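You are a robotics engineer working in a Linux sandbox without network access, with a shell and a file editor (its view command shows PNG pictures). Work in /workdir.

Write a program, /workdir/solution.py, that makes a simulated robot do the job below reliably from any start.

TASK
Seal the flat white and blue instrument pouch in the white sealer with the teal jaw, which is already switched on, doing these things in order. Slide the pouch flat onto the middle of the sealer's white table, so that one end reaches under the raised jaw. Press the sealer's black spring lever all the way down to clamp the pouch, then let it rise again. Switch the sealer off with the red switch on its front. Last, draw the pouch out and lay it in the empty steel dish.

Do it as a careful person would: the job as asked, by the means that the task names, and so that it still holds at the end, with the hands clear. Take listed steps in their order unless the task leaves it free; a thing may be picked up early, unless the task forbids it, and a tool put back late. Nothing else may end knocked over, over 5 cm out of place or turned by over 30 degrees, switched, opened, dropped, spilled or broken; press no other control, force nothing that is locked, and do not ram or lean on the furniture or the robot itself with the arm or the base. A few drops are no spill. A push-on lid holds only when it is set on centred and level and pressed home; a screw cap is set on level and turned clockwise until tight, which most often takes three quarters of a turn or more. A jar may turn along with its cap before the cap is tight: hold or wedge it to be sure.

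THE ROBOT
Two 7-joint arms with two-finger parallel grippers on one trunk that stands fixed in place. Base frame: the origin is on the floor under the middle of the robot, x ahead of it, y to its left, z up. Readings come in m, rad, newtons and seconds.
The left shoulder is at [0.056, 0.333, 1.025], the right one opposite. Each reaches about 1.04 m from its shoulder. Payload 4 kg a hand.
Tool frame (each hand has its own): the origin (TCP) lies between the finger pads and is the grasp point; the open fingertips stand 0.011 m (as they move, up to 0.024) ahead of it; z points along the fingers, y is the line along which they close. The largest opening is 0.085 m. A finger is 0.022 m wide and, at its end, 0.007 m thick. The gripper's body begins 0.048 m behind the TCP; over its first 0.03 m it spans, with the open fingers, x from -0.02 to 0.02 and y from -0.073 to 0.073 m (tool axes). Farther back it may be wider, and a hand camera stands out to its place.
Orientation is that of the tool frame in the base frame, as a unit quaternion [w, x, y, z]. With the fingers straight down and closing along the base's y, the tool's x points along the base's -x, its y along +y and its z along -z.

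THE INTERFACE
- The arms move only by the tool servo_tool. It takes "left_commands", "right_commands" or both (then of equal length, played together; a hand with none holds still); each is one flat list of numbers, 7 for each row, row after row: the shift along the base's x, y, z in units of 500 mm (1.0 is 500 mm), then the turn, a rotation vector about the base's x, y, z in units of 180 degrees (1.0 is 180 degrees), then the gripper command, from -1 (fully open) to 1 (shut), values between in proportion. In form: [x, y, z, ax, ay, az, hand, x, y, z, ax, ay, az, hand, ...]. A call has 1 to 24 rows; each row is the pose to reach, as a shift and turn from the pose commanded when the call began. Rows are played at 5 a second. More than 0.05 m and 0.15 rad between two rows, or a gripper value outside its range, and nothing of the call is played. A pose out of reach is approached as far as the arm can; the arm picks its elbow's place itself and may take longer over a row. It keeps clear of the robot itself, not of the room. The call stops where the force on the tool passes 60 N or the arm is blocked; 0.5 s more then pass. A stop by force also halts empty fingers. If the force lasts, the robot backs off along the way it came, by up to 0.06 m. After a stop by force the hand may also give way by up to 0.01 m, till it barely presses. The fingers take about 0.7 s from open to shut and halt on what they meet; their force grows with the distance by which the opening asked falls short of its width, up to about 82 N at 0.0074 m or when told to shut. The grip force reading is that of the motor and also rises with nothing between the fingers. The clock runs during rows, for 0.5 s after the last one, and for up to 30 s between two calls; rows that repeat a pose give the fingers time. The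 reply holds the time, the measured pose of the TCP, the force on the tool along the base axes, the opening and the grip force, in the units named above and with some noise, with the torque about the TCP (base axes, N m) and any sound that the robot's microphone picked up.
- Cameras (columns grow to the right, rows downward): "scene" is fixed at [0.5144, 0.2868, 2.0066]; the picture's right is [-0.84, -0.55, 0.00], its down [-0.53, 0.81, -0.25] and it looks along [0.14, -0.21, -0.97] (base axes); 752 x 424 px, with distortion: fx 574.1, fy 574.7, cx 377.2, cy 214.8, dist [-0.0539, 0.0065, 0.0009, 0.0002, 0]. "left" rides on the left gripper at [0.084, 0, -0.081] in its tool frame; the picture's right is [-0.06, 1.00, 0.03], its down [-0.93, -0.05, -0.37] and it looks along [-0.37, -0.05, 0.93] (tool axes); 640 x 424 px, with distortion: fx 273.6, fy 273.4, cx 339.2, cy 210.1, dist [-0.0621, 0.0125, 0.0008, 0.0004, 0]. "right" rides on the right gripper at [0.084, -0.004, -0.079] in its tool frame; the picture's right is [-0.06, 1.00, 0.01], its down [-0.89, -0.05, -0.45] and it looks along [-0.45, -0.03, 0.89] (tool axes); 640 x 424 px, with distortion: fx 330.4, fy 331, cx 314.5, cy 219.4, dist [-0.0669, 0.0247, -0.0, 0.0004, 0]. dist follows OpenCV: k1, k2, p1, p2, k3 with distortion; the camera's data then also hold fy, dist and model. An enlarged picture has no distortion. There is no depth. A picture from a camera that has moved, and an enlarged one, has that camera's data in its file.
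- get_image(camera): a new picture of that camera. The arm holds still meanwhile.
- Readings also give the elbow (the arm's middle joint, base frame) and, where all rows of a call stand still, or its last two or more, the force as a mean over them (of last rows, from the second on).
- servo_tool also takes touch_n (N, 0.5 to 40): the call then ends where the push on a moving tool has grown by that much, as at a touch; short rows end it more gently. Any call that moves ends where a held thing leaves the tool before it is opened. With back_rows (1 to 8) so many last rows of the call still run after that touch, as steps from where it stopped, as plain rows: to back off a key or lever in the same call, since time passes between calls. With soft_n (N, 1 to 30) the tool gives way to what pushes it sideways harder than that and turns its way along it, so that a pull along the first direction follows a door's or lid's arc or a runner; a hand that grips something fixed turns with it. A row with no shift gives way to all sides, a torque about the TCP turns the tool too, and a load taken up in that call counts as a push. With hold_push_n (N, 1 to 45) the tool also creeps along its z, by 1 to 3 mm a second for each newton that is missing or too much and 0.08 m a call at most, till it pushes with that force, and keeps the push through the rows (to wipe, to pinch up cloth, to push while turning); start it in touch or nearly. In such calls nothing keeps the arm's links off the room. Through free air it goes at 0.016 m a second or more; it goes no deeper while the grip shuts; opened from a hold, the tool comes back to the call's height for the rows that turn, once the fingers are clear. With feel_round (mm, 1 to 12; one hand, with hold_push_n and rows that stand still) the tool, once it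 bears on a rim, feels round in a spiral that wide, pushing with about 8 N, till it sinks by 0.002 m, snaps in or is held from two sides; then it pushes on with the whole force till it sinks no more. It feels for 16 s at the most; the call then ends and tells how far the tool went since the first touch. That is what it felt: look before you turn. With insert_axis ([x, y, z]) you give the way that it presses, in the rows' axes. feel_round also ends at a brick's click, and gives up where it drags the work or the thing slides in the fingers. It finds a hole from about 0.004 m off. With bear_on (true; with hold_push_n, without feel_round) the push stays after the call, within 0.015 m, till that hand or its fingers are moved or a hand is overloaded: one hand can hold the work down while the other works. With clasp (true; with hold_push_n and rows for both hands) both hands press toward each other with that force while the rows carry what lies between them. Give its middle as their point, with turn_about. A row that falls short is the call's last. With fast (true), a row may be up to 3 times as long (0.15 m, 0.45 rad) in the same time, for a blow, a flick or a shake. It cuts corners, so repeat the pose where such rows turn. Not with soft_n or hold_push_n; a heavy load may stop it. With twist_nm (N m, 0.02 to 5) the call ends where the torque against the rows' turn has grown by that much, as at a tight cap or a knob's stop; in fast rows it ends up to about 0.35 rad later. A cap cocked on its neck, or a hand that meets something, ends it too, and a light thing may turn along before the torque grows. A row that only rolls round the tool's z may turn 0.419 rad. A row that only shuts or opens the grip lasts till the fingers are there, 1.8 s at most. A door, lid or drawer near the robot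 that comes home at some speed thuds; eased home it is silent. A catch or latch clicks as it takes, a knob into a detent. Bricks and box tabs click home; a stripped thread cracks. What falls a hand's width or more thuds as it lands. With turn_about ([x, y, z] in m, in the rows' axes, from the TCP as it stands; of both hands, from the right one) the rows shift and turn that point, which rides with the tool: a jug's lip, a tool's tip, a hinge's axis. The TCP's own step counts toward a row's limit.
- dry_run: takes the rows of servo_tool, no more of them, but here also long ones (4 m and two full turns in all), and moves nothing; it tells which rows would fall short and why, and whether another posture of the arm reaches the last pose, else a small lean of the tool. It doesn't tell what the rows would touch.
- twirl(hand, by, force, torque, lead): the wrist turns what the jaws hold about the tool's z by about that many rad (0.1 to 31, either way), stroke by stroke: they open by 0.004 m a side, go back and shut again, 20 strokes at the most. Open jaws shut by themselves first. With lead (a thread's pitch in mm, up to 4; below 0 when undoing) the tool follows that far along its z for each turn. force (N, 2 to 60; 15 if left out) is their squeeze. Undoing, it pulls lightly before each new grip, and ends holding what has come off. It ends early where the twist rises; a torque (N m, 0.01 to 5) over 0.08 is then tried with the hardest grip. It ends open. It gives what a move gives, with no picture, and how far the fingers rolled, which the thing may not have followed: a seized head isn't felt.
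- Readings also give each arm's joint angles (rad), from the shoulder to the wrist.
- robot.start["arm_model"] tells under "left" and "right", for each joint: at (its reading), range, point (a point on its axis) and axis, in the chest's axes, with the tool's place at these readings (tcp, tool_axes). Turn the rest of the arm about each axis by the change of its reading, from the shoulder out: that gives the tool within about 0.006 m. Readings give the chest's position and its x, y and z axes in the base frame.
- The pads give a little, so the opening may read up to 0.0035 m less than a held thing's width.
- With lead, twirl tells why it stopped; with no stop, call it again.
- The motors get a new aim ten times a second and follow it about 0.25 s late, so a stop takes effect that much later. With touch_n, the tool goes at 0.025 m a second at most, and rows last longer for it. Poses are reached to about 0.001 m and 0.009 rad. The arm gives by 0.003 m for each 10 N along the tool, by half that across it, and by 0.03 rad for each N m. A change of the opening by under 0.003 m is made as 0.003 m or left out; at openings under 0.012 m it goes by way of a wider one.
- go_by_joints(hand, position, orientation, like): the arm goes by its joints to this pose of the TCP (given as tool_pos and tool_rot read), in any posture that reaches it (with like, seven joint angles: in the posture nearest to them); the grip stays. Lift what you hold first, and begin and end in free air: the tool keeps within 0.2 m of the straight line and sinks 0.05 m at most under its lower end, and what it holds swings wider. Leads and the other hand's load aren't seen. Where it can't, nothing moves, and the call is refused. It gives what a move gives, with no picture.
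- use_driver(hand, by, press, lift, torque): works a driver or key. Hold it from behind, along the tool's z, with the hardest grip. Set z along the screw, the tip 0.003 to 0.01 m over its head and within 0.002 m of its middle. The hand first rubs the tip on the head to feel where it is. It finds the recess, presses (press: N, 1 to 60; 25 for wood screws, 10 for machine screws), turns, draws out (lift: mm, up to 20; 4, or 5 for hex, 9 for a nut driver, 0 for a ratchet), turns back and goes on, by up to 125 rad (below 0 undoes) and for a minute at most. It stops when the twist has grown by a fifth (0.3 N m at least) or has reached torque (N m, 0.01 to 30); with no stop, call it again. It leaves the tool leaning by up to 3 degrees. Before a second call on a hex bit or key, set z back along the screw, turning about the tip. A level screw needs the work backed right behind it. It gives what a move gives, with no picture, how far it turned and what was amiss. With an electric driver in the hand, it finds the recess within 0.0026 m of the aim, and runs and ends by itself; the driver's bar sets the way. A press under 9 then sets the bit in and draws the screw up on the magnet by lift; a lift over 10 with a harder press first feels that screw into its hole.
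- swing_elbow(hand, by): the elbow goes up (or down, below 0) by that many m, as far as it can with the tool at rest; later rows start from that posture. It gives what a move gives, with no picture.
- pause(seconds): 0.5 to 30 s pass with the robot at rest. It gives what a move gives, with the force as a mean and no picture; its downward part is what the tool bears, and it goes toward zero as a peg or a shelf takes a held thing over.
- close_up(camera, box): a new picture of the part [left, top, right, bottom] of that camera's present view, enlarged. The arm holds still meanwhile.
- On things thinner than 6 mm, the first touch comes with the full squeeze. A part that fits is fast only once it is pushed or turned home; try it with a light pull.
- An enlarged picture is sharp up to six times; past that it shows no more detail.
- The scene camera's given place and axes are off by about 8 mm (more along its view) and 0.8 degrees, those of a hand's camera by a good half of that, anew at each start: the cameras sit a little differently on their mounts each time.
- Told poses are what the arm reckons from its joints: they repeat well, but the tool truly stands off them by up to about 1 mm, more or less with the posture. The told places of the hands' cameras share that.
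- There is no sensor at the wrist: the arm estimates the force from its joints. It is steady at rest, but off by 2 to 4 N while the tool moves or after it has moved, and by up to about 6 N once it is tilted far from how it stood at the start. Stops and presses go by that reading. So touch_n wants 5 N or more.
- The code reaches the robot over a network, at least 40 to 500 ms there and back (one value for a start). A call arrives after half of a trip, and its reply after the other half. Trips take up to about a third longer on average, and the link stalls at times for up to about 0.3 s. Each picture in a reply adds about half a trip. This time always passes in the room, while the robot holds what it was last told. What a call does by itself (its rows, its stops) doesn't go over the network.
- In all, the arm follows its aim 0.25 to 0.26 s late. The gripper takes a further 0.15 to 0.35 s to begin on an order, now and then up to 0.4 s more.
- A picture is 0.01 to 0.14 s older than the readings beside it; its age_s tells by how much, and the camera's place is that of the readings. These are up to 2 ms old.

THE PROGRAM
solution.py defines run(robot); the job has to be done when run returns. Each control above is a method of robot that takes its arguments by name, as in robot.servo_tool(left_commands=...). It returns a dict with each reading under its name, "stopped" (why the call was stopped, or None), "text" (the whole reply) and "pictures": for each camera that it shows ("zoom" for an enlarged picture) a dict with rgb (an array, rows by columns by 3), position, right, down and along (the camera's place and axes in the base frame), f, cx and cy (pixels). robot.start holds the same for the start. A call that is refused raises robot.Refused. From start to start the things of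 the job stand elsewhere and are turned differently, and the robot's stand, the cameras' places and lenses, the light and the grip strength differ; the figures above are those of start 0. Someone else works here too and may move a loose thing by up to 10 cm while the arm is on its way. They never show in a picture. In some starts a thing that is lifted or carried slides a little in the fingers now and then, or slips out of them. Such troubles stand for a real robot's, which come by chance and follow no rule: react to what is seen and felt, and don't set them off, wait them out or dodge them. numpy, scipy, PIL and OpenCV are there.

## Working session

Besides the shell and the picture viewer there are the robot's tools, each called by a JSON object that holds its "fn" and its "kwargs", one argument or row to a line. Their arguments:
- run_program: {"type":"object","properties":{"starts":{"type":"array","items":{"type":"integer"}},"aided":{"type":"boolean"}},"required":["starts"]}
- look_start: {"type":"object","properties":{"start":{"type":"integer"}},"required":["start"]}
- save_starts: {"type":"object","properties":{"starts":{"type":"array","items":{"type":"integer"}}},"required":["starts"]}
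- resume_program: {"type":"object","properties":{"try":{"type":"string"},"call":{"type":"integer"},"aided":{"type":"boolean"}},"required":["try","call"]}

Start 0 reads:
clock: 0.0
left_tool_pos: [0.3768, 0.2633, 1.1844]
left_tool_rot: [0.0, 0.0, 1.0, 0.0]
left_ft_force: [0.0, 0.0, 0.0]
left_torque: [0.0, 0.0, 0.0]
left_opening: 0.0852
left_gripper_force: 0.1
left_joint angles: [-0.922, 0.379, -1.674, 1.358, 0.387, 1.806, 2.477]
left_elbow: [0.1402, 0.4571, 1.4182]
right_tool_pos: [0.3693, -0.0714, 1.1846]
right_tool_rot: [0.0, 0.0, 1.0, 0.0]
right_ft_force: [0.0, 0.0, 0.0]
right_torque: [0.0, 0.0, 0.0]
right_opening: 0.0852
right_gripper_force: 0.1
right_joint angles: [0.641, 0.229, -0.073, 1.154, 0.017, 1.759, 2.433]
right_elbow: [0.1389, -0.2782, 1.4348]
chest position: [0.0001, 0.0001, 1.0248]
chest axes: [[1.0, 0.0004, 0.0], [-0.0004, 1.0, 0.0], [0.0, 0.0, 1.0]]
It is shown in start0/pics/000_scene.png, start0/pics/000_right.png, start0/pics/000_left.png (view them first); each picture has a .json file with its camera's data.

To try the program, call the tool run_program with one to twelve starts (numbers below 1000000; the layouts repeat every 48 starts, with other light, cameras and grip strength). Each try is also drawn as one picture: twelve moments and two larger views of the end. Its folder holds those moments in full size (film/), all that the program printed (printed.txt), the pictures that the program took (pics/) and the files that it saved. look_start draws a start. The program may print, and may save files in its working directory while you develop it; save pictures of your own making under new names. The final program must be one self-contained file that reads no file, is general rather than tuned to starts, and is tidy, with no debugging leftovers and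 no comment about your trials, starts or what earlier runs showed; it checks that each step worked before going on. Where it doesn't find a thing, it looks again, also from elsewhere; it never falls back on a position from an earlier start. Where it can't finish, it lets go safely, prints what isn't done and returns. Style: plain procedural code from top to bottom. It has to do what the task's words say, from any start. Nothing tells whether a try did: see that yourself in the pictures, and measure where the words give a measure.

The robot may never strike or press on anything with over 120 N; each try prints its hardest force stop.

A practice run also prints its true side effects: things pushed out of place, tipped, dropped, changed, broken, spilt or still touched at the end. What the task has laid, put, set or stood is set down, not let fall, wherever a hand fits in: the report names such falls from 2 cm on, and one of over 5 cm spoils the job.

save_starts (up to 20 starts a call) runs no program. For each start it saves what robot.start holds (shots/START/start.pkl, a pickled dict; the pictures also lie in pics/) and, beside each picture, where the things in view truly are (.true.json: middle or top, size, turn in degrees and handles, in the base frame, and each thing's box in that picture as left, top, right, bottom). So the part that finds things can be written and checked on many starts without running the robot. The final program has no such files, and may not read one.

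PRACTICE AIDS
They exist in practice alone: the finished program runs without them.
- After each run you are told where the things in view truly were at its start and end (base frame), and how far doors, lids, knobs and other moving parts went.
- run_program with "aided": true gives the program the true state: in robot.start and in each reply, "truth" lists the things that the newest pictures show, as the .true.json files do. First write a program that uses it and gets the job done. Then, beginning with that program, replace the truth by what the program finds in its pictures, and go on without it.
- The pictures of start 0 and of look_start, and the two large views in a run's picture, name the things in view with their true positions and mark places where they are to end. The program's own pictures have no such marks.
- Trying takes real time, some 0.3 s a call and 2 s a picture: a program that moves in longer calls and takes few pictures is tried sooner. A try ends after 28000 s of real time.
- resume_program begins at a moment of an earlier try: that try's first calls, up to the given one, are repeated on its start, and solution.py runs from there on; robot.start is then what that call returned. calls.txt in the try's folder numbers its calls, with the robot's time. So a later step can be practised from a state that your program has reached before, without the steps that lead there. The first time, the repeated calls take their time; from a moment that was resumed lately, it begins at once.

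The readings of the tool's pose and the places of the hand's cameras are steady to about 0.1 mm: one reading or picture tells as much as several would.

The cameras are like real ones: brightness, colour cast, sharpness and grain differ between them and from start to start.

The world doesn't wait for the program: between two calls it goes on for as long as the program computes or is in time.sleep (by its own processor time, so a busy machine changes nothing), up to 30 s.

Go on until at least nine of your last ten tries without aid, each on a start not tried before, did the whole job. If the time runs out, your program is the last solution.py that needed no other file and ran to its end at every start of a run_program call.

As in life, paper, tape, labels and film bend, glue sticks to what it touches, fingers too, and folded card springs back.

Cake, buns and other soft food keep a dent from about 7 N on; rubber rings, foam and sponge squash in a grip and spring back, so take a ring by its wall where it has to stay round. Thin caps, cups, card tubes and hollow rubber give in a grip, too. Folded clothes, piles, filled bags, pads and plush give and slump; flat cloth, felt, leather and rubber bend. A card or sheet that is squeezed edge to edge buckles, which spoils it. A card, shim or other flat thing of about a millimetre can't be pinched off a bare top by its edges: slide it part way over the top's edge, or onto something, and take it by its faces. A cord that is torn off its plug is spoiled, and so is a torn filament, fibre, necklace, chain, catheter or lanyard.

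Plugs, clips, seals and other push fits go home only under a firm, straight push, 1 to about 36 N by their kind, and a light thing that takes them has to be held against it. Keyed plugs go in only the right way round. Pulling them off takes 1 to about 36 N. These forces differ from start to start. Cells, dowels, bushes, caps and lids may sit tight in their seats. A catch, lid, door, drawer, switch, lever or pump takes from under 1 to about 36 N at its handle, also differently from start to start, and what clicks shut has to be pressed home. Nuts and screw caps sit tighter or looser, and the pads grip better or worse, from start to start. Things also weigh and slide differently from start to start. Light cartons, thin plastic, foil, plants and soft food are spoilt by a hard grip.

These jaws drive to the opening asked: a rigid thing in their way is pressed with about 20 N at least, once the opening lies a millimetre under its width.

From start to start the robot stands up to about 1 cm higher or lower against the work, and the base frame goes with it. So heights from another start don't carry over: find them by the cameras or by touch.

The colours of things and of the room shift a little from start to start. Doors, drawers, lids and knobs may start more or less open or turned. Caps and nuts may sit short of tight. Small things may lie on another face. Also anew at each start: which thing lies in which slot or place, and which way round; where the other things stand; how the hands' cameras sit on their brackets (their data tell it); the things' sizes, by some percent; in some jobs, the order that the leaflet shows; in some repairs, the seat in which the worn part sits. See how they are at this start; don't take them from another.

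```bash
cd /workdir; ls -laR . | head -50; for f in start0/pics/*.json; do echo $f; cat $f; echo; done; nproc; python3 -c "import cv2, numpy, scipy; print(cv2.__version__, numpy.__version__, scipy.__version__)"
```

```text
.:
total 16
drwxr-xr-x  4 agent agent 4096 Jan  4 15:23 .
drwxr-xr-x 22 root  root  4096 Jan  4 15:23 ..
drwxr-xr-x  2 agent agent 4096 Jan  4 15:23 pics
drwxr-xr-x  3 agent agent 4096 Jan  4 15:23 start0

./pics:
total 8
drwxr-xr-x 2 agent agent 4096 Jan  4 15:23 .
drwxr-xr-x 4 agent agent 4096 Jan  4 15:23 ..

./start0:
total 12
drwxr-xr-x 3 agent agent 4096 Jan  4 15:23 .
drwxr-xr-x 4 agent agent 4096 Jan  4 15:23 ..
drwxr-xr-x 2 agent agent 4096 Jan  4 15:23 pics

./start0/pics:
total 1148
drwxr-xr-x 2 agent agent   4096 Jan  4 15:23 .
drwxr-xr-x 3 agent agent   4096 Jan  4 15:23 ..
-rw-r--r-- 1 agent agent    275 Jan  1  1970 000_left.json
-rw-r--r-- 1 agent agent 330785 Jan  1  1970 000_left.png
-rw-r--r-- 1 agent agent    277 Jan  1  1970 000_right.json
-rw-r--r-- 1 agent agent 389910 Jan  1  1970 000_right.png
-rw-r--r-- 1 agent agent    277 Jan  1  1970 000_scene.json
-rw-r--r-- 1 agent agent 429078 Jan  1  1970 000_scene.png
start0/pics/000_left.json
{"position": [0.2934, 0.263, 1.2653], "right": [0.0645, 0.9975, -0.0269], "down": [0.9267, -0.0499, 0.3723], "along": [0.3701, -0.049, -0.9278], "f": 273.6, "cx": 339.2, "cy": 210.1, "fy": 273.4, "dist": [-0.0621, 0.0125, 0.0008, 0.0004, 0], "model": "radial", "age_s": 0.11}
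start0/pics/000_right.json
{"position": [0.2852, -0.0755, 1.2651], "right": [0.0583, 0.9983, -0.0076], "down": [0.8893, -0.0486, 0.4547], "along": [0.4536, -0.0333, -0.8906], "f": 330.4, "cx": 314.5, "cy": 219.4, "fy": 331.0, "dist": [-0.0669, 0.0247, -0.0, 0.0004, 0], "model": "radial", "age_s": 0.097}
start0/pics/000_scene.json
{"position": [0.5144, 0.2868, 2.0066], "right": [-0.8355, -0.5496, 0.0], "down": [-0.5326, 0.8097, -0.2462], "along": [0.1353, -0.2057, -0.9692], "f": 574.1, "cx": 377.2, "cy": 214.8, "fy": 574.7, "dist": [-0.0539, 0.0065, 0.0009, 0.0002, 0], "model": "radial", "age_s": 0.092}
2
4.12.0 2.3.5 1.16.1
```

View /workdir/start0/pics/000_scene.png

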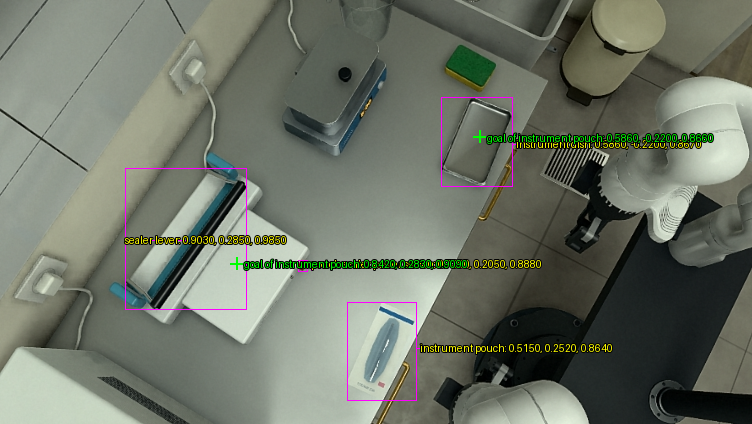

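View /workdir/start0/pics/000_right.png

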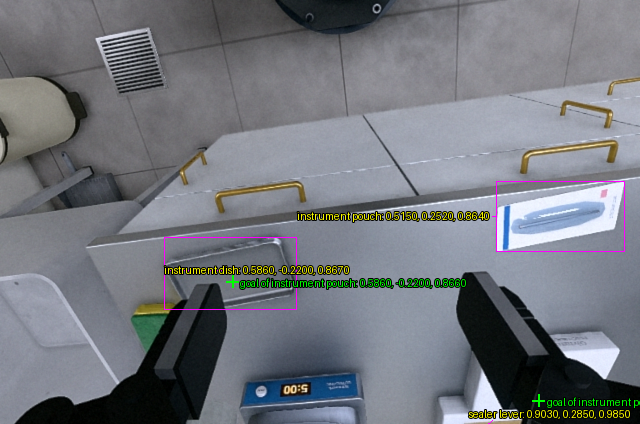

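View /workdir/start0/pics/000_left.png

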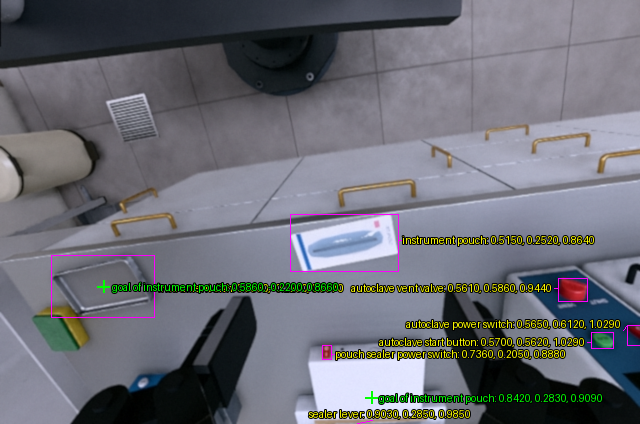

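{"fn": "save_starts", "kwargs": {
  "starts": [0,1,2,3,4,5,6,7,8,9,10,11,12,13,14,15,16,17,18,19]
}}

```text
shots/0: start.pkl, pics/000_scene.true.json, pics/000_right.true.json, pics/000_left.true.json
shots/1: start.pkl, pics/000_scene.true.json, pics/000_right.true.json, pics/000_left.true.json
shots/2: start.pkl, pics/000_scene.true.json, pics/000_right.true.json, pics/000_left.true.json
shots/3: start.pkl, pics/000_scene.true.json, pics/000_right.true.json, pics/000_left.true.json
shots/4: start.pkl, pics/000_scene.true.json, pics/000_right.true.json, pics/000_left.true.json
shots/5: start.pkl, pics/000_scene.true.json, pics/000_right.true.json, pics/000_left.true.json
shots/6: start.pkl, pics/000_scene.true.json, pics/000_right.true.json, pics/000_left.true.json
shots/7: start.pkl, pics/000_scene.true.json, pics/000_right.true.json, pics/000_left.true.json
shots/8: start.pkl, pics/000_scene.true.json, pics/000_right.true.json, pics/000_left.true.json
shots/9: start.pkl, pics/000_scene.true.json, pics/000_right.true.json, pics/000_left.true.json
shots/10: start.pkl, pics/000_scene.true.json, pics/000_right.true.json, pics/000_left.true.json
shots/11: start.pkl, pics/000_scene.true.json, pics/000_right.true.json, pics/000_left.true.json
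shots/12: start.pkl, pics/000_scene.true.json, pics/000_right.true.json, pics/000_left.true.json
shots/13: start.pkl, pics/000_scene.true.json, pics/000_right.true.json, pics/000_left.true.json
shots/14: start.pkl, pics/000_scene.true.json, pics/000_right.true.json, pics/000_left.true.json
shots/15: start.pkl, pics/000_scene.true.json, pics/000_right.true.json, pics/000_left.true.json
shots/16: start.pkl, pics/000_scene.true.json, pics/000_right.true.json, pics/000_left.true.json
shots/17: start.pkl, pics/000_scene.true.json, pics/000_right.true.json, pics/000_left.true.json
shots/18: start.pkl, pics/000_scene.true.json, pics/000_right.true.json, pics/000_left.true.json
shots/19: start.pkl, pics/000_scene.true.json, pics/000_right.true.json, pics/000_left.true.json
```

```bash
cd /workdir; ls -R shots | head -40; for f in shots/0/pics/*.true.json; do echo $f; cat $f; echo; done
```

```text
shots:
0
1
10
11
12
13
14
15
16
17
18
19
2
3
4
5
6
7
8
9

shots/0:
pics
start.pkl

shots/0/pics:
000_left.json
000_left.png
000_left.true.json
000_right.json
000_right.png
000_right.true.json
000_scene.json
000_scene.png
000_scene.true.json

shots/1:
pics
start.pkl
shots/0/pics/000_left.true.json
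{"time_s": 0.0, "things": [{"name": "instrument pouch", "centre": [0.515, 0.252, 0.864], "size": [0.075, 0.17, 0.009], "yaw": -170.0, "tilt": 0, "foot_top_z": [0.859, 0.868], "box": [290, 214, 398, 271]}, {"name": "sealer table", "top": [0.842, 0.283, 0.909], "size": [0.2, 0.2], "yaw": -88.0}, {"name": "sealer lever", "centre": [0.903, 0.285, 0.985], "handles": [[0.877, 0.284, 1.029]], "moves": "turns", "axis": [0.03, -1.0, 0.0], "pivot": [0.982, 0.287, 0.939], "now": -0.0, "shut_open": [0.0, 28.0], "box": [309, 434, 436, 443]}, {"name": "pouch sealer power switch", "centre": [0.736, 0.205, 0.888], "handles": [[0.732, 0.205, 0.889]], "moves": "turns", "axis": [-0.03, 1.0, 0.0], "pivot": [0.737, 0.205, 0.887], "now": 12.0, "shut_open": [-12.0, 12.0], "box": [322, 345, 331, 359]}, {"name": "instrument dish", "centre": [0.586, -0.22, 0.867], "size": [0.18, 0.1, 0.016], "yaw": 100.0, "tilt": 0, "foot_top_z": [0.859, 0.875], "box": [51, 255, 154, 317]}, {"name": "autoclave start button", "centre": [0.57, 0.562, 1.029], "handles": [[0.567, 0.562, 1.029]], "moves": "slides", "axis": [1.0, 0.09, 0.0], "now": -0.0, "shut_open": [0.0, 0.003], "box": [591, 332, 613, 348]}, {"name": "autoclave power switch", "centre": [0.565, 0.612, 1.029], "handles": [[0.561, 0.612, 1.028]], "moves": "turns", "axis": [-0.09, 1.0, 0.0], "pivot": [0.566, 0.612, 1.029], "now": -12.0, "shut_open": [-12.0, 12.0], "box": [627, 325, 662, 345]}, {"name": "autoclave vent valve", "centre": [0.561, 0.586, 0.944], "handles": [[0.559, 0.586, 0.944]], "moves": "turns", "axis": [1.0, 0.09, 0.0], "pivot": [0.571, 0.587, 0.944], "now": 0.0, "shut_open": [0.0, 90.0], "box": [558, 278, 587, 301]}]}
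shots/0/pics/000_right.true.json
{"time_s": 0.0, "things": [{"name": "instrument pouch", "centre": [0.515, 0.252, 0.864], "size": [0.075, 0.17, 0.009], "yaw": -170.0, "tilt": 0, "foot_top_z": [0.859, 0.868], "box": [496, 181, 624, 251]}, {"name": "sealer table", "top": [0.842, 0.283, 0.909], "size": [0.2, 0.2], "yaw": -88.0}, {"name": "sealer lever", "centre": [0.903, 0.285, 0.985], "handles": [[0.877, 0.284, 1.029]], "moves": "turns", "axis": [0.03, -1.0, 0.0], "pivot": [0.982, 0.287, 0.939], "now": -0.0, "shut_open": [0.0, 28.0], "box": [469, 440, 515, 443]}, {"name": "pouch sealer power switch", "centre": [0.736, 0.205, 0.888], "handles": [[0.732, 0.205, 0.889]], "moves": "turns", "axis": [-0.03, 1.0, 0.0], "pivot": [0.737, 0.205, 0.887], "now": 12.0, "shut_open": [-12.0, 12.0]}, {"name": "instrument dish", "centre": [0.586, -0.22, 0.867], "size": [0.18, 0.1, 0.016], "yaw": 100.0, "tilt": 0, "foot_top_z": [0.859, 0.875], "box": [164, 237, 296, 309]}, {"name": "autoclave start button", "centre": [0.57, 0.562, 1.029], "handles": [[0.567, 0.562, 1.029]], "moves": "slides", "axis": [1.0, 0.09, 0.0], "now": -0.0, "shut_open": [0.0, 0.003]}, {"name": "autoclave power switch", "centre": [0.565, 0.612, 1.029], "handles": [[0.561, 0.612, 1.028]], "moves": "turns", "axis": [-0.09, 1.0, 0.0], "pivot": [0.566, 0.612, 1.029], "now": -12.0, "shut_open": [-12.0, 12.0]}, {"name": "autoclave vent valve", "centre": [0.561, 0.586, 0.944], "handles": [[0.559, 0.586, 0.944]], "moves": "turns", "axis": [1.0, 0.09, 0.0], "pivot": [0.571, 0.587, 0.944], "now": 0.0, "shut_open": [0.0, 90.0]}]}
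shots/0/pics/000_scene.true.json
{"time_s": 0.0, "things": [{"name": "instrument pouch", "centre": [0.515, 0.252, 0.864], "size": [0.075, 0.17, 0.009], "yaw": -170.0, "tilt": 0, "foot_top_z": [0.859, 0.868], "box": [347, 302, 416, 400]}, {"name": "sealer table", "top": [0.842, 0.283, 0.909], "size": [0.2, 0.2], "yaw": -88.0}, {"name": "sealer lever", "centre": [0.903, 0.285, 0.985], "handles": [[0.877, 0.284, 1.029]], "moves": "turns", "axis": [0.03, -1.0, 0.0], "pivot": [0.982, 0.287, 0.939], "now": -0.0, "shut_open": [0.0, 28.0], "box": [125, 168, 246, 309]}, {"name": "pouch sealer power switch", "centre": [0.736, 0.205, 0.888], "handles": [[0.732, 0.205, 0.889]], "moves": "turns", "axis": [-0.03, 1.0, 0.0], "pivot": [0.737, 0.205, 0.887], "now": 12.0, "shut_open": [-12.0, 12.0], "box": [298, 260, 307, 271]}, {"name": "instrument dish", "centre": [0.586, -0.22, 0.867], "size": [0.18, 0.1, 0.016], "yaw": 100.0, "tilt": 0, "foot_top_z": [0.859, 0.875], "box": [441, 97, 512, 186]}, {"name": "autoclave start button", "centre": [0.57, 0.562, 1.029], "handles": [[0.567, 0.562, 1.029]], "moves": "slides", "axis": [1.0, 0.09, 0.0], "now": -0.0, "shut_open": [0.0, 0.003]}, {"name": "autoclave power switch", "centre": [0.565, 0.612, 1.029], "handles": [[0.561, 0.612, 1.028]], "moves": "turns", "axis": [-0.09, 1.0, 0.0], "pivot": [0.566, 0.612, 1.029], "now": -12.0, "shut_open": [-12.0, 12.0]}, {"name": "autoclave vent valve", "centre": [0.561, 0.586, 0.944], "handles": [[0.559, 0.586, 0.944]], "moves": "turns", "axis": [1.0, 0.09, 0.0], "pivot": [0.571, 0.587, 0.944], "now": 0.0, "shut_open": [0.0, 90.0]}]}
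```

{"fn": "save_starts", "kwargs": {
  "starts": [20,21,22,23,24,25,26,27,28,29,30,31,32,33,34,35]
}}

```text
shots/20: start.pkl, pics/000_scene.true.json, pics/000_right.true.json, pics/000_left.true.json
shots/21: start.pkl, pics/000_scene.true.json, pics/000_right.true.json, pics/000_left.true.json
shots/22: start.pkl, pics/000_scene.true.json, pics/000_right.true.json, pics/000_left.true.json
shots/23: start.pkl, pics/000_scene.true.json, pics/000_right.true.json, pics/000_left.true.json
shots/24: start.pkl, pics/000_scene.true.json, pics/000_right.true.json, pics/000_left.true.json
shots/25: start.pkl, pics/000_scene.true.json, pics/000_right.true.json, pics/000_left.true.json
shots/26: start.pkl, pics/000_scene.true.json, pics/000_right.true.json, pics/000_left.true.json
shots/27: start.pkl, pics/000_scene.true.json, pics/000_right.true.json, pics/000_left.true.json
shots/28: start.pkl, pics/000_scene.true.json, pics/000_right.true.json, pics/000_left.true.json
shots/29: start.pkl, pics/000_scene.true.json, pics/000_right.true.json, pics/000_left.true.json
shots/30: start.pkl, pics/000_scene.true.json, pics/000_right.true.json, pics/000_left.true.json
shots/31: start.pkl, pics/000_scene.true.json, pics/000_right.true.json, pics/000_left.true.json
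shots/32: start.pkl, pics/000_scene.true.json, pics/000_right.true.json, pics/000_left.true.json
shots/33: start.pkl, pics/000_scene.true.json, pics/000_right.true.json, pics/000_left.true.json
shots/34: start.pkl, pics/000_scene.true.json, pics/000_right.true.json, pics/000_left.true.json
shots/35: start.pkl, pics/000_scene.true.json, pics/000_right.true.json, pics/000_left.true.json
```

```bash
cd /workdir; mkdir -p dev view; cat > dev/summ.py <<'E'
import json,glob,pickle,os
for s in sorted(map(int,os.listdir('shots'))):
    T={}
    for f in glob.glob(f'shots/{s}/pics/*.true.json'):
        for t in json.load(open(f))['things']: T[t['name']]=t
    st=pickle.load(open(f'shots/{s}/start.pkl','rb'))
    p=T['instrument pouch'];tb=T['sealer table'];l=T['sealer lever'];sw=T['pouch sealer power switch'];d=T['instrument dish']
    print(s,'P',p['centre'],p['size'],p['yaw'],p['foot_top_z'],'T',tb['top'],tb['size'],tb['yaw'],'D',d['centre'],d['size'],d['yaw'])
    print('     L',l['handles'],l['pivot'],l['shut_open'],l['now'],'S',sw['handles'],sw['now'], 'cam',st['pictures']['scene']['position'], st['left_tool_pos'],st['right_tool_pos'])
print(T.keys())
print({k:v for k,v in st.items() if k!='pictures'})
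print({k:v for k,v in st['pictures']['scene'].items() if k!='rgb'})
E
python3 dev/summ.py
cat > dev/mont.py <<'E'
import cv2,sys,numpy as np
def mont(files,out,cols=3,scale=1):
    ims=[cv2.imread(f) if isinstance(f,str) else f for f in files]
    h=max(i.shape[0] for i in ims);w=max(i.shape[1] for i in ims)
    rows=(len(ims)+cols-1)//cols
    M=np.zeros((rows*h,cols*w,3),np.uint8)
    for k,i in enumerate(ims):
        i=i.copy()
        if isinstance(files[k],str): cv2.putText(i,files[k][-34:],(5,15),0,0.5,(0,0,255),1)
        M[k//cols*h:k//cols*h+i.shape[0],k%cols*w:k%cols*w+i.shape[1]]=i
    if scale!=1: M=cv2.resize(M,None,fx=scale,fy=scale,interpolation=cv2.INTER_AREA if scale<1 else cv2.INTER_CUBIC)
    cv2.imwrite(out,M)
if __name__=='__main__':
    mont(sys.argv[4:],sys.argv[1],int(sys.argv[2]),float(sys.argv[3]))
E
python3 dev/mont.py view/a.png 3 0.85 shots/{1..12}/pics/000_scene.png
```

```text
0 P [0.515, 0.252, 0.864] [0.075, 0.17, 0.009] -170.0 [0.859, 0.868] T [0.842, 0.283, 0.909] [0.2, 0.2] -88.0 D [0.586, -0.22, 0.867] [0.18, 0.1, 0.016] 100.0
     L [[0.877, 0.284, 1.029]] [0.982, 0.287, 0.939] [0.0, 28.0] -0.0 S [[0.732, 0.205, 0.889]] 12.0 cam [0.5144 0.2868 2.0066] [0.3768, 0.2633, 1.1844] [0.3693, -0.0714, 1.1846]
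1 P [0.619, 0.289, 0.866] [0.075, 0.17, 0.009] 104.0 [0.861, 0.87] T [0.84, 0.122, 0.911] [0.2, 0.2] -92.0 D [0.534, -0.153, 0.869] [0.18, 0.1, 0.016] -72.0
     L [[0.875, 0.121, 1.031]] [0.98, 0.117, 0.941] [0.0, 28.0] -0.0 S [[0.724, 0.052, 0.891]] 12.0 cam [ 0.6617 -0.0717  1.942 ] [0.3777, 0.263, 1.1858] [0.3642, -0.0932, 1.1865]
2 P [0.564, 0.156, 0.864] [0.075, 0.17, 0.009] -80.0 [0.859, 0.868] T [0.846, 0.212, 0.909] [0.2, 0.2] -90.0 D [0.581, -0.047, 0.867] [0.18, 0.1, 0.016] 83.0
     L [[0.881, 0.212, 1.029]] [0.986, 0.212, 0.939] [0.0, 28.0] -0.0 S [[0.734, 0.136, 0.888]] 12.0 cam [0.7112 0.0154 1.9592] [0.3283, 0.1829, 1.1845] [0.3655, -0.0908, 1.2044]Traceback (most recent call last):
  File "/workdir/dev/summ.py", line 7, in <module>
    p=T['instrument pouch'];tb=T['sealer table'];l=T['sealer lever'];sw=T['pouch sealer power switch'];d=T['instrument dish']
                                                                        ~^^^^^^^^^^^^^^^^^^^^^^^^^^^^^
KeyError: 'pouch sealer power switch'
```

View /workdir/view/a.png

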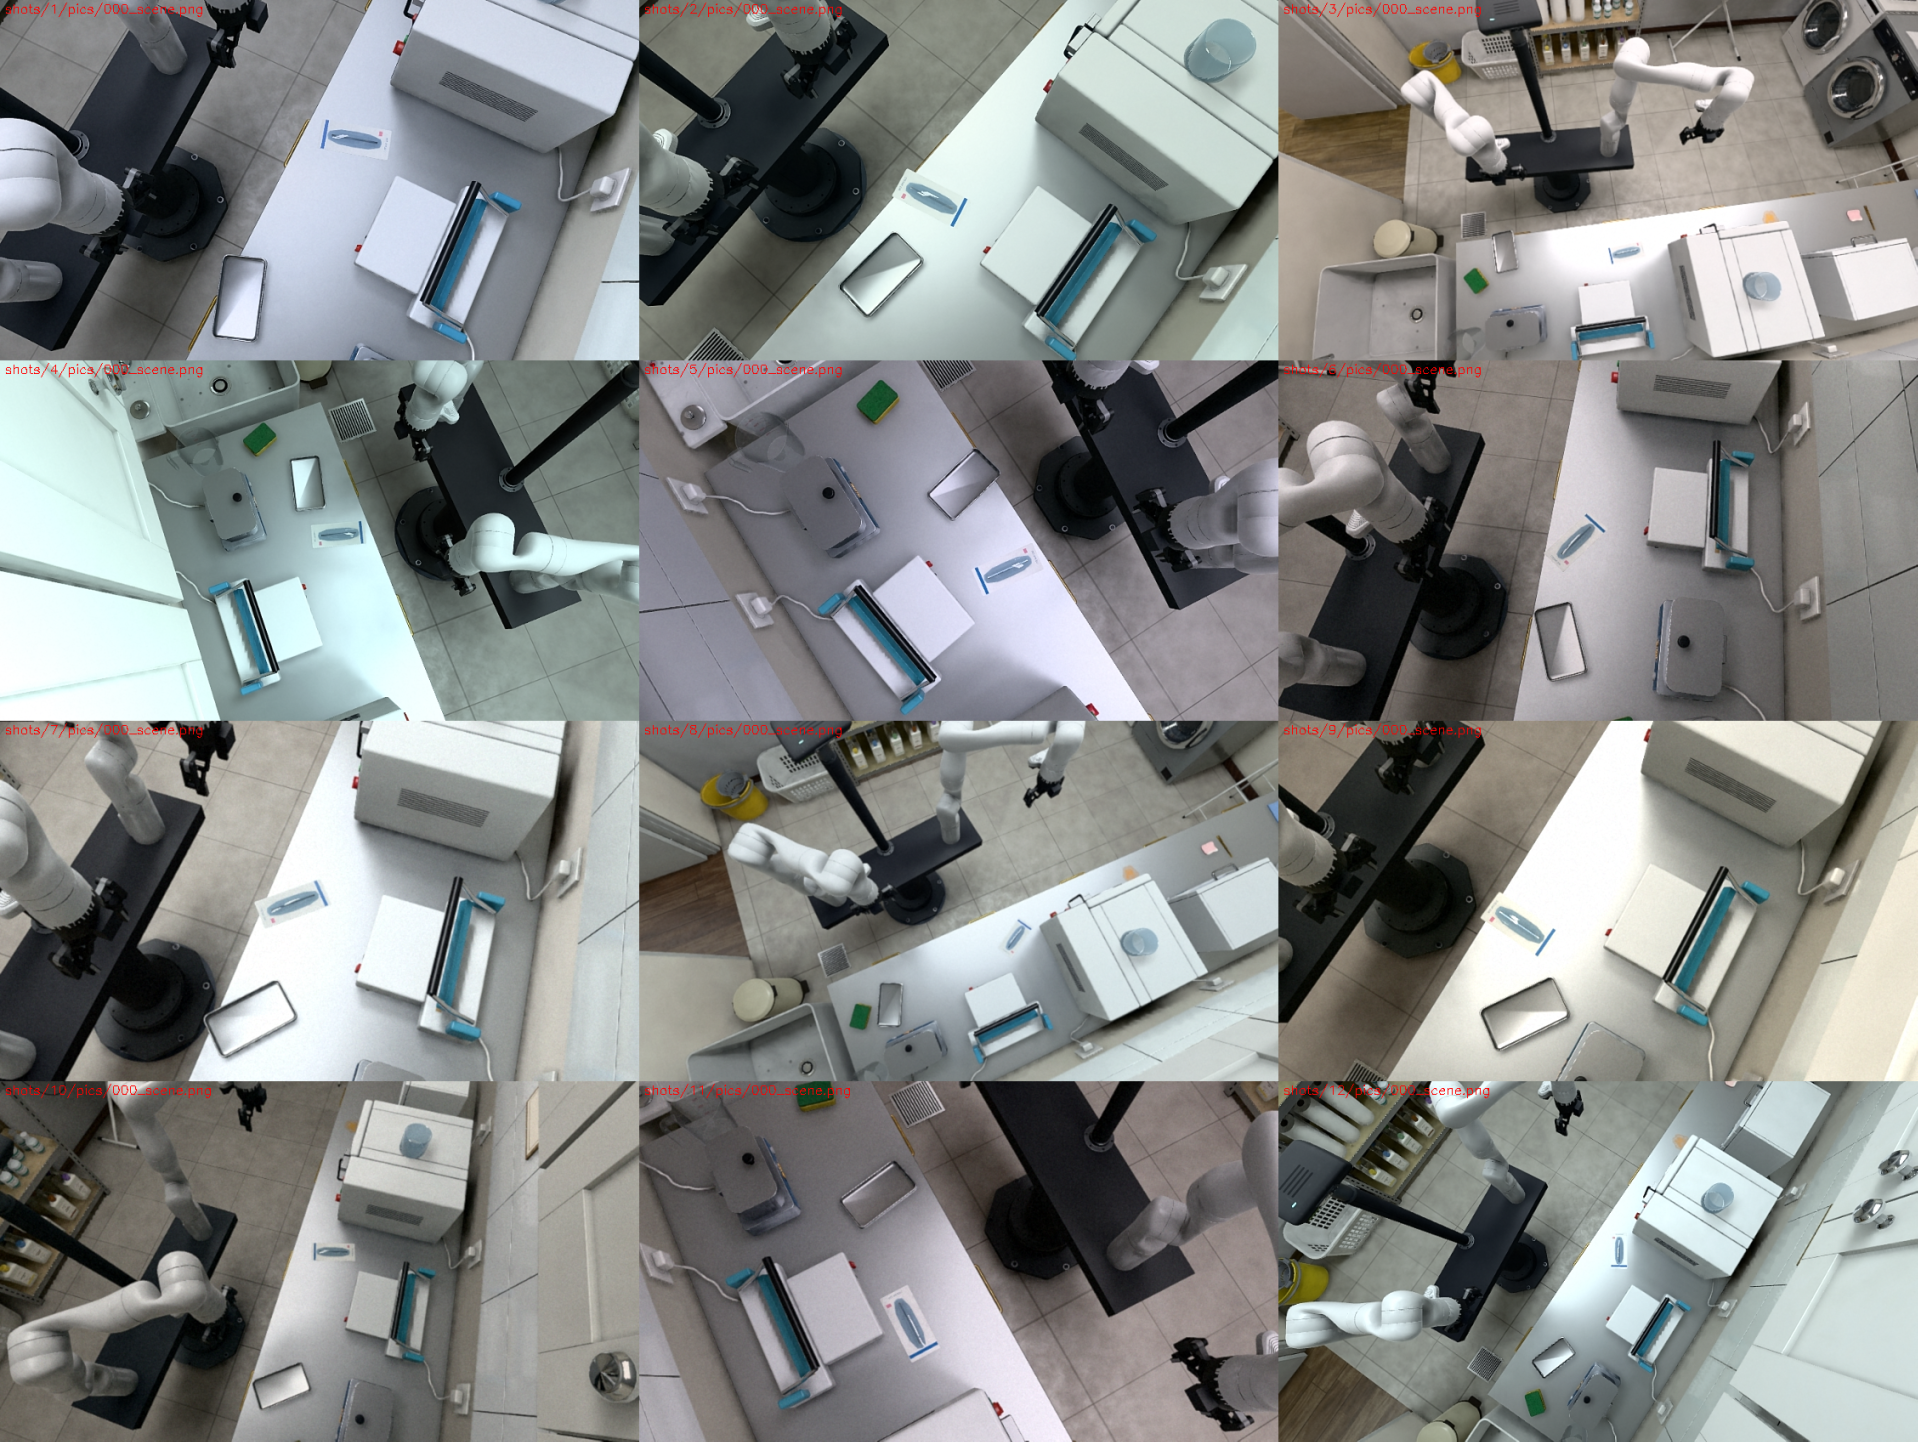

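```bash
cd /workdir; cat > dev/summ.py <<'E'
import json,glob,pickle,os
for s in sorted(map(int,os.listdir('shots'))):
    T={}
    for f in glob.glob(f'shots/{s}/pics/*.true.json'):
        for t in json.load(open(f))['things']: T[t['name']]=t
    st=pickle.load(open(f'shots/{s}/start.pkl','rb'))
    p=T['instrument pouch'];tb=T['sealer table'];l=T['sealer lever'];sw=T.get('pouch sealer power switch',{});d=T['instrument dish'];a=T.get('autoclave vent valve',{})
    print(s,'P',p['centre'],p['size'],p['yaw'],p['tilt'],'T',tb['top'],tb['yaw'],'D',d['centre'],d['size'],d['yaw'])
    print('     S',sw.get('handles'),sw.get('now'),'A',a.get('centre'), 'cam',st['pictures']['scene']['position'],round(st['pictures']['scene']['f']), st['left_tool_pos'],st['right_tool_pos'])
print(T.keys())
print({k:v for k,v in st.items() if k!='pictures'})
print({k:v for k,v in st['pictures']['scene'].items() if k!='rgb'})
E
python3 dev/summ.py
```

```text
0 P [0.515, 0.252, 0.864] [0.075, 0.17, 0.009] -170.0 0 T [0.842, 0.283, 0.909] -88.0 D [0.586, -0.22, 0.867] [0.18, 0.1, 0.016] 100.0
     S [[0.732, 0.205, 0.889]] 12.0 A [0.561, 0.586, 0.944] cam [0.5144 0.2868 2.0066] 574 [0.3768, 0.2633, 1.1844] [0.3693, -0.0714, 1.1846]
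1 P [0.619, 0.289, 0.866] [0.075, 0.17, 0.009] 104.0 0 T [0.84, 0.122, 0.911] -92.0 D [0.534, -0.153, 0.869] [0.18, 0.1, 0.016] -72.0
     S [[0.724, 0.052, 0.891]] 12.0 A [0.63, 0.506, 0.946] cam [ 0.6617 -0.0717  1.942 ] 546 [0.3777, 0.263, 1.1858] [0.3642, -0.0932, 1.1865]
2 P [0.564, 0.156, 0.864] [0.075, 0.17, 0.009] -80.0 0 T [0.846, 0.212, 0.909] -90.0 D [0.581, -0.047, 0.867] [0.18, 0.1, 0.016] 83.0
     S [[0.734, 0.136, 0.888]] 12.0 A None cam [0.7112 0.0154 1.9592] 563 [0.3283, 0.1829, 1.1845] [0.3655, -0.0908, 1.2044]
3 P [0.634, 0.341, 0.87] [0.075, 0.17, 0.009] -173.0 0 T [0.861, 0.229, 0.916] -87.0 D [0.582, -0.206, 0.874] [0.18, 0.1, 0.016] 8.0
     S None None A [0.599, 0.587, 0.951] cam [0.7104 0.1717 2.1047] 318 [0.2625, 0.6157, 1.1896] [0.3659, -0.0857, 1.2235]
4 P [0.586, -0.019, 0.858] [0.075, 0.17, 0.009] 74.0 0 T [0.859, 0.172, 0.903] -92.0 D [0.617, -0.211, 0.861] [0.18, 0.1, 0.016] -104.0
     S [[0.745, 0.1, 0.883]] 12.0 A None cam [0.7381 0.2583 2.3075] 557 [0.4033, 0.2212, 1.1775] [0.3575, -0.117, 1.1774]
5 P [0.564, 0.137, 0.869] [0.075, 0.17, 0.009] -92.0 0 T [0.823, 0.138, 0.914] -76.0 D [0.568, -0.107, 0.872] [0.18, 0.1, 0.016] 18.0
     S [[0.733, 0.037, 0.893]] 12.0 A None cam [0.6609 0.0899 1.9557] 503 [0.3315, 0.1777, 1.1891] [0.3651, -0.0902, 1.2267]
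6 P [0.579, 0.127, 0.861] [0.075, 0.17, 0.009] -31.0 0 T [0.856, 0.273, 0.906] -84.0 D [0.606, -0.137, 0.864] [0.18, 0.1, 0.016] 118.0
     S [[0.752, 0.188, 0.885]] 12.0 A None cam [ 0.7218 -0.2691  1.9444] 506 [0.2984, 0.2294, 1.2599] [0.3699, -0.067, 1.1804]
7 P [0.55, 0.195, 0.864] [0.075, 0.17, 0.009] -49.0 0 T [0.853, 0.154, 0.909] -90.0 D [0.559, -0.093, 0.868] [0.18, 0.1, 0.016] 47.0
     S [[0.741, 0.079, 0.889]] 12.0 A [0.606, 0.524, 0.945] cam [ 0.7533 -0.2615  1.8976] 563 [0.3785, 0.2601, 1.1832] [0.3608, -0.1061, 1.1835]
8 P [0.682, 0.311, 0.862] [0.075, 0.17, 0.009] 23.0 0 T [0.886, 0.089, 0.907] -97.0 D [0.654, -0.303, 0.865] [0.18, 0.1, 0.016] 148.0
     S [[0.766, 0.027, 0.886]] 12.0 A None cam [0.6886 0.0375 2.1293] 337 [0.3025, 0.5828, 1.2072] [0.3642, -0.0931, 1.2171]
9 P [0.576, 0.041, 0.874] [0.075, 0.17, 0.009] -93.0 0 T [0.869, 0.204, 0.92] -89.0 D [0.693, -0.119, 0.878] [0.18, 0.1, 0.016] 56.0
     S [[0.758, 0.126, 0.899]] 12.0 A None cam [ 0.7869 -0.0713  1.9796] 580 [0.341, 0.1586, 1.1934] [0.3678, -0.079, 1.1936]
10 P [0.648, 0.361, 0.868] [0.075, 0.17, 0.009] 107.0 0 T [0.872, 0.193, 0.913] -87.0 D [0.623, -0.161, 0.871] [0.18, 0.1, 0.016] -141.0
     S [[0.763, 0.113, 0.892]] 12.0 A [0.61, 0.552, 0.948] cam [ 0.7251 -0.1651  2.0335] 383 [0.2683, 0.6118, 1.1875] [0.456, -0.0566, 1.1873]
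11 P [0.657, 0.262, 0.87] [0.075, 0.17, 0.009] 2.0 0 T [0.827, 0.158, 0.916] -88.0 D [0.59, -0.066, 0.874] [0.18, 0.1, 0.016] 13.0
     S [[0.717, 0.08, 0.895]] 12.0 A [0.569, 0.52, 0.951] cam [0.6275 0.4274 2.0243] 574 [0.2754, 0.6058, 1.2103] [0.3646, -0.0926, 1.2243]
12 P [0.672, 0.288, 0.873] [0.075, 0.17, 0.009] -154.0 0 T [0.882, 0.05, 0.918] -97.0 D [0.627, -0.274, 0.876] [0.18, 0.1, 0.016] -116.0
     S [[0.762, -0.011, 0.897]] 12.0 A None cam [0.7023 0.0717 2.128 ] 322 [0.3094, 0.5758, 1.1919] [0.3412, -0.1585, 1.2344]
13 P [0.674, 0.346, 0.858] [0.075, 0.17, 0.009] -41.0 0 T [0.872, 0.232, 0.904] -88.0 D [0.692, -0.153, 0.862] [0.18, 0.1, 0.016] -128.0
     S [[0.763, 0.153, 0.883]] 12.0 A [0.614, 0.593, 0.939] cam [0.7744 0.0394 2.0746] 405 [0.2635, 0.6133, 1.178] [0.3679, -0.0778, 1.1774]
14 P [0.504, 0.298, 0.871] [0.075, 0.17, 0.009] 29.0 0 T [0.812, 0.254, 0.916] -84.0 D [0.568, -0.198, 0.874] [0.18, 0.1, 0.016] -136.0
     S [[0.708, 0.167, 0.895]] 12.0 A None cam [ 0.7776 -0.2997  2.2886] 574 [0.2907, 0.2386, 1.2502] [0.3725, -0.0517, 1.1902]
15 P [0.647, 0.189, 0.859] [0.075, 0.17, 0.009] -106.0 0 T [0.86, 0.214, 0.904] -89.0 D [0.617, -0.156, 0.863] [0.18, 0.1, 0.016] 176.0
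     S [[0.75, 0.136, 0.884]] 12.0 A None cam [ 0.759  -0.2043  1.9261] 574 [0.4022, 0.2229, 1.1784] [0.362, -0.1009, 1.1787]
16 P [0.594, 0.079, 0.861] [0.075, 0.17, 0.009] -160.0 0 T [0.832, 0.216, 0.906] -88.0 D [0.602, -0.188, 0.864] [0.18, 0.1, 0.016] -24.0
     S [[0.722, 0.137, 0.885]] 12.0 A [0.574, 0.578, 0.941] cam [ 0.6854 -0.0671  1.9778] 549 [0.3836, 0.2548, 1.1805] [0.3646, -0.0914, 1.1793]
17 P [0.571, 0.216, 0.861] [0.075, 0.17, 0.009] -147.0 0 T [0.863, 0.137, 0.906] -94.0 D [0.703, -0.154, 0.864] [0.18, 0.1, 0.016] -77.0
     S [[0.746, 0.07, 0.885]] 12.0 A None cam [ 0.732  -0.0359  1.956 ] 523 [0.3359, 0.1687, 1.1803] [0.3612, -0.1053, 1.18]
18 P [0.648, 0.04, 0.855] [0.075, 0.17, 0.009] 107.0 0 T [0.908, 0.137, 0.9] -96.0 D [0.644, -0.154, 0.858] [0.18, 0.1, 0.016] -16.0
     S [[0.789, 0.073, 0.879]] 12.0 A None cam [0.7985 0.1245 1.9571] 432 [0.3434, 0.154, 1.1741] [0.3661, -0.0875, 1.1743]
19 P [0.583, 0.23, 0.87] [0.075, 0.17, 0.009] 143.0 0 T [0.856, 0.23, 0.915] -85.0 D [0.651, -0.058, 0.873] [0.18, 0.1, 0.016] -5.0
     S [[0.752, 0.145, 0.894]] 12.0 A None cam [0.7482 0.2574 1.9408] 402 [0.3258, 0.1866, 1.1891] [0.3665, -0.0839, 1.1892]
20 P [0.532, 0.261, 0.869] [0.075, 0.17, 0.009] -120.0 0 T [0.84, 0.257, 0.915] -86.0 D [0.722, -0.059, 0.873] [0.18, 0.1, 0.016] 105.0
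     S [[0.733, 0.175, 0.894]] 12.0 A None cam [ 0.6141 -0.155   1.9557] 535 [0.3781, 0.2614, 1.1894] [0.3653, -0.09, 1.1889]
21 P [0.741, 0.285, 0.857] [0.075, 0.17, 0.009] 173.0 0 T [0.902, 0.064, 0.903] -94.0 D [0.71, -0.231, 0.861] [0.18, 0.1, 0.016] 132.0
     S [[0.784, -0.002, 0.882]] 12.0 A None cam [0.7724 0.1197 2.0958] 340 [0.3058, 0.5793, 1.1769] [0.3557, -0.1218, 1.1769]
22 P [0.593, 0.123, 0.874] [0.075, 0.17, 0.009] -32.0 0 T [0.83, 0.096, 0.919] -108.0 D [0.631, -0.236, 0.877] [0.18, 0.1, 0.016] -99.0
     S [[0.7, 0.059, 0.898]] 12.0 A None cam [0.7336 0.1709 1.9709] 428 [0.3228, 0.1948, 1.1942] [0.3492, -0.1409, 1.218]
23 P [0.631, 0.179, 0.867] [0.075, 0.17, 0.009] -49.0 0 T [0.856, 0.156, 0.912] -92.0 D [0.65, -0.169, 0.87] [0.18, 0.1, 0.016] 68.0
     S [[0.742, 0.085, 0.891]] 12.0 A None cam [0.7451 0.0552 1.9797] 432 [0.325, 0.1899, 1.1861] [0.3497, -0.1357, 1.1864]
24 P [0.592, 0.188, 0.856] [0.075, 0.17, 0.009] 108.0 0 T [0.873, 0.085, 0.901] -95.0 D [0.675, -0.245, 0.859] [0.18, 0.1, 0.016] 4.0
     S [[0.754, 0.021, 0.88]] 12.0 A None cam [0.7587 0.269  1.9008] 530 [0.3445, 0.1514, 1.2159] [0.3404, -0.1608, 1.1749]
25 P [0.641, 0.214, 0.863] [0.075, 0.17, 0.009] 5.0 0 T [0.881, 0.117, 0.908] -105.0 D [0.625, -0.15, 0.866] [0.18, 0.1, 0.016] -15.0
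     S [[0.754, 0.073, 0.887]] 12.0 A None cam [ 0.6815 -0.0618  1.9558] 592 [0.3439, 0.1523, 1.1833] [0.3633, -0.097, 1.1831]
26 P [0.586, 0.358, 0.866] [0.075, 0.17, 0.009] 139.0 0 T [0.839, 0.213, 0.912] -86.0 D [0.656, -0.14, 0.87] [0.18, 0.1, 0.016] 109.0
     S [[0.733, 0.129, 0.891]] 12.0 A None cam [ 0.68   -0.3264  2.2281] 557 [0.353, 0.2946, 1.2118] [0.3665, -0.0842, 1.187]
27 P [0.66, 0.011, 0.863] [0.075, 0.17, 0.009] 124.0 0 T [0.893, 0.128, 0.909] -96.0 D [0.646, -0.186, 0.867] [0.18, 0.1, 0.016] -100.0
     S [[0.774, 0.065, 0.888]] 12.0 A None cam [ 0.7523 -0.113   1.9674] 553 [0.3969, 0.2329, 1.1834] [0.3578, -0.1157, 1.1828]
28 P [0.575, 0.126, 0.862] [0.075, 0.17, 0.009] 98.0 0 T [0.883, 0.143, 0.907] -89.0 D [0.68, -0.161, 0.865] [0.18, 0.1, 0.016] -64.0
     S [[0.772, 0.066, 0.886]] 12.0 A None cam [0.7442 0.052  1.9836] 397 [0.3367, 0.1677, 1.2213] [0.3548, -0.125, 1.1816]
29 P [0.572, 0.261, 0.868] [0.075, 0.17, 0.009] 10.0 0 T [0.831, 0.205, 0.914] -85.0 D [0.669, -0.098, 0.872] [0.18, 0.1, 0.016] 144.0
     S [[0.725, 0.121, 0.893]] 12.0 A None cam [0.6283 0.4061 1.8854] 571 [0.3219, 0.194, 1.2337] [0.3732, -0.0466, 1.2215]
30 P [0.607, 0.119, 0.858] [0.075, 0.17, 0.009] 116.0 0 T [0.832, 0.212, 0.904] -89.0 D [0.669, -0.189, 0.862] [0.18, 0.1, 0.016] 128.0
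     S [[0.721, 0.135, 0.883]] 12.0 A None cam [ 0.6614 -0.2055  1.9721] 468 [0.3075, 0.2165, 1.2172] [0.3715, -0.0598, 1.1779]
31 P [0.577, -0.056, 0.859] [0.075, 0.17, 0.009] -38.0 0 T [0.815, 0.227, 0.904] -101.0 D [0.538, -0.378, 0.862] [0.18, 0.1, 0.016] 87.0
     S [[0.69, 0.174, 0.883]] 12.0 A None cam [0.7203 0.1393 2.0503] 374 [0.3312, 0.1781, 1.1792] [0.368, -0.0768, 1.1791]
32 P [0.595, 0.423, 0.868] [0.075, 0.17, 0.009] 133.0 0 T [0.852, 0.251, 0.914] -87.0 D [0.623, -0.16, 0.872] [0.18, 0.1, 0.016] -60.0
     S [[0.744, 0.17, 0.893]] 12.0 A None cam [0.7028 0.5387 2.2666] 533 [0.2764, 0.2551, 1.2685] [0.3695, -0.0725, 1.1882]
33 P [0.536, 0.156, 0.859] [0.075, 0.17, 0.009] -111.0 0 T [0.835, 0.275, 0.905] -86.0 D [0.646, -0.096, 0.863] [0.18, 0.1, 0.016] 110.0
     S [[0.728, 0.192, 0.884]] 12.0 A None cam [0.6405 0.3958 1.9392] 574 [0.3582, 0.289, 1.1786] [0.3735, -0.0429, 1.2008]
34 P [0.702, 0.174, 0.869] [0.075, 0.17, 0.009] 10.0 0 T [0.895, 0.088, 0.914] -96.0 D [0.59, -0.039, 0.873] [0.18, 0.1, 0.016] -159.0
     S [[0.776, 0.024, 0.894]] 12.0 A None cam [0.8196 0.1411 1.9232] 417 [0.3427, 0.1549, 1.2106] [0.3665, -0.0868, 1.1898]
35 P [0.597, 0.038, 0.857] [0.075, 0.17, 0.009] -6.0 0 T [0.857, 0.194, 0.902] -91.0 D [0.564, -0.231, 0.86] [0.18, 0.1, 0.016] -88.0
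     S [[0.744, 0.12, 0.881]] 12.0 A [0.58, 0.525, 0.937] cam [ 0.6171 -0.3594  1.9465] 480 [0.3974, 0.2315, 1.177] [0.3551, -0.1244, 1.1772]
dict_keys(['instrument pouch', 'sealer table', 'sealer lever', 'pouch sealer power switch', 'instrument dish', 'autoclave start button', 'autoclave power switch', 'autoclave vent valve'])
{'stopped': None, 'text': 'clock: 0.0\nleft_tool_pos: [0.3974, 0.2315, 1.177]\nleft_tool_rot: [-0.001, 0.0, 1.0, 0.0]\nleft_ft_force: [0.0, 0.0, 0.0]\nleft_torque: [0.0, 0.0, 0.0]\nleft_opening: 0.0853\nleft_gripper_force: 0.1\nleft_joint angles: [0.0, 0.11, -0.326, 1.33, 0.035, 1.71, 2.822]\nleft_elbow: [0.104, 0.336, 1.4431]\nright_tool_pos: [0.3551, -0.1244, 1.1772]\nright_tool_rot: [0.0, 0.0, 1.0, 0.0]\nright_ft_force: [0.0, 0.0, 0.0]\nright_torque: [0.0, 0.0, 0.0]\nright_opening: 0.0853\nright_gripper_force: 0.0\nright_joint angles: [0.559, 0.117, -0.054, 1.314, 0.007, 1.71, 2.529]\nright_elbow: [0.1042, -0.3091, 1.443]\nchest position: [-0.0, 0.0, 1.0247]\nchest axes: [[1.0, -0.0003, 0.0], [0.0003, 1.0, 0.0], [0.0, 0.0, 1.0]]', 'clock': 0.0, 'left_tool_pos': [0.3974, 0.2315, 1.177], 'left_tool_rot': [-0.001, 0.0, 1.0, 0.0], 'left_ft_force': [0.0, 0.0, 0.0], 'left_torque': [0.0, 0.0, 0.0], 'left_opening': 0.0853, 'left_gripper_force': 0.1, 'left_joint angles': [0.0, 0.11, -0.326, 1.33, 0.035, 1.71, 2.822], 'left_elbow': [0.104, 0.336, 1.4431], 'right_tool_pos': [0.3551, -0.1244, 1.1772], 'right_tool_rot': [0.0, 0.0, 1.0, 0.0], 'right_ft_force': [0.0, 0.0, 0.0], 'right_torque': [0.0, 0.0, 0.0], 'right_opening': 0.0853, 'right_gripper_force': 0.0, 'right_joint angles': [0.559, 0.117, -0.054, 1.314, 0.007, 1.71, 2.529], 'right_elbow': [0.1042, -0.3091, 1.443], 'chest position': [-0.0, 0.0, 1.0247], 'chest axes': [[1.0, -0.0003, 0.0], [0.0003, 1.0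, 0.0], [0.0, 0.0, 1.0]], 'arm_model': {'left': {'at': [0.00052, 0.10943, -0.32568, 1.32924, 0.03543, 1.70955, 2.8222], 'range': [[-3.05433, 3.05433], [-2.19911, 2.19911], [-3.05433, 3.05433], [0.03491, 2.53073], [-3.05433, 3.05433], [-2.04204, 2.04204], [-3.05433, 3.05433]], 'point': [[0.06, 0.33, -0.1284], [0.06, 0.3354, 0.0], [0.083, 0.3417, 0.2091], [0.1039, 0.3357, 0.4185], [0.2979, 0.2648, 0.4473], [0.3975, 0.2316, 0.4618], [0.3972, 0.2315, 0.2944]], 'axis': [[0.0, 0.0, -1.0], [0.0006, 1.0, 0.0], [0.1092, -0.0001, 0.994], [0.3186, 0.9472, -0.035], [0.9404, -0.3113, 0.1373], [0.3142, 0.9494, 0.0001], [-0.001, 0.0004, -1.0]], 'slides': [False, False, False, False, False, False, False], 'tcp': [0.3971, 0.2316, 0.1523], 'tool_axes': [[-1.0, 0.0002, 0.001], [0.0002, 1.0, 0.0004], [-0.001, 0.0004, -1.0]]}, 'right': {'at': [0.55903, 0.11676, -0.05463, 1.31371, 0.00646, 1.71112, 2.52916], 'range': [[-3.05433, 3.05433], [-2.19911, 2.19911], [-3.05433, 3.05433], [0.03491, 2.53073], [-3.05433, 3.05433], [-2.04204, 2.04204], [-3.05433, 3.05433]], 'point': [[0.06, -0.33, -0.1284], [0.0629, -0.3346, 0.0], [0.087, -0.327, 0.2089], [0.1041, -0.3088, 0.4179], [0.2693, -0.1849, 0.4471], [0.355, -0.1245, 0.462], [0.355, -0.1243, 0.2945]], 'axis': [[0.0, 0.0, 1.0], [-0.5304, 0.8478, 0.0], [-0.0988, -0.0618, -0.9932], [-0.5756, 0.8177, 0.0064], [-0.8102, -0.5692, -0.14], [-0.5749, 0.8183, 0.0], [-0.0001, -0.0001, 1.0]], 'slides': [False, False, False, False, False, False, False], 'tcp': [0.355, -0.1243, 0.1525], 'tool_axes': [[-1.0, 0.0, -0.0001], [0.0, 1.0, 0.0001], [0.0001, 0.0001, -1.0]]}}}
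{'position': array([ 0.6171, -0.3594,  1.9465]), 'right': array([ 1.    , -0.0076,  0.    ]), 'down': array([-0.0071, -0.9295, -0.3687]), 'along': array([ 0.0028,  0.3687, -0.9296]), 'f': 480.0, 'cx': 365.6, 'cy': 212.4, 'fy': 480.6, 'dist': array([-0.0503,  0.0034, -0.0001, -0.0011,  0.    ]), 'model': 'radial', 'age_s': 0.033}
```

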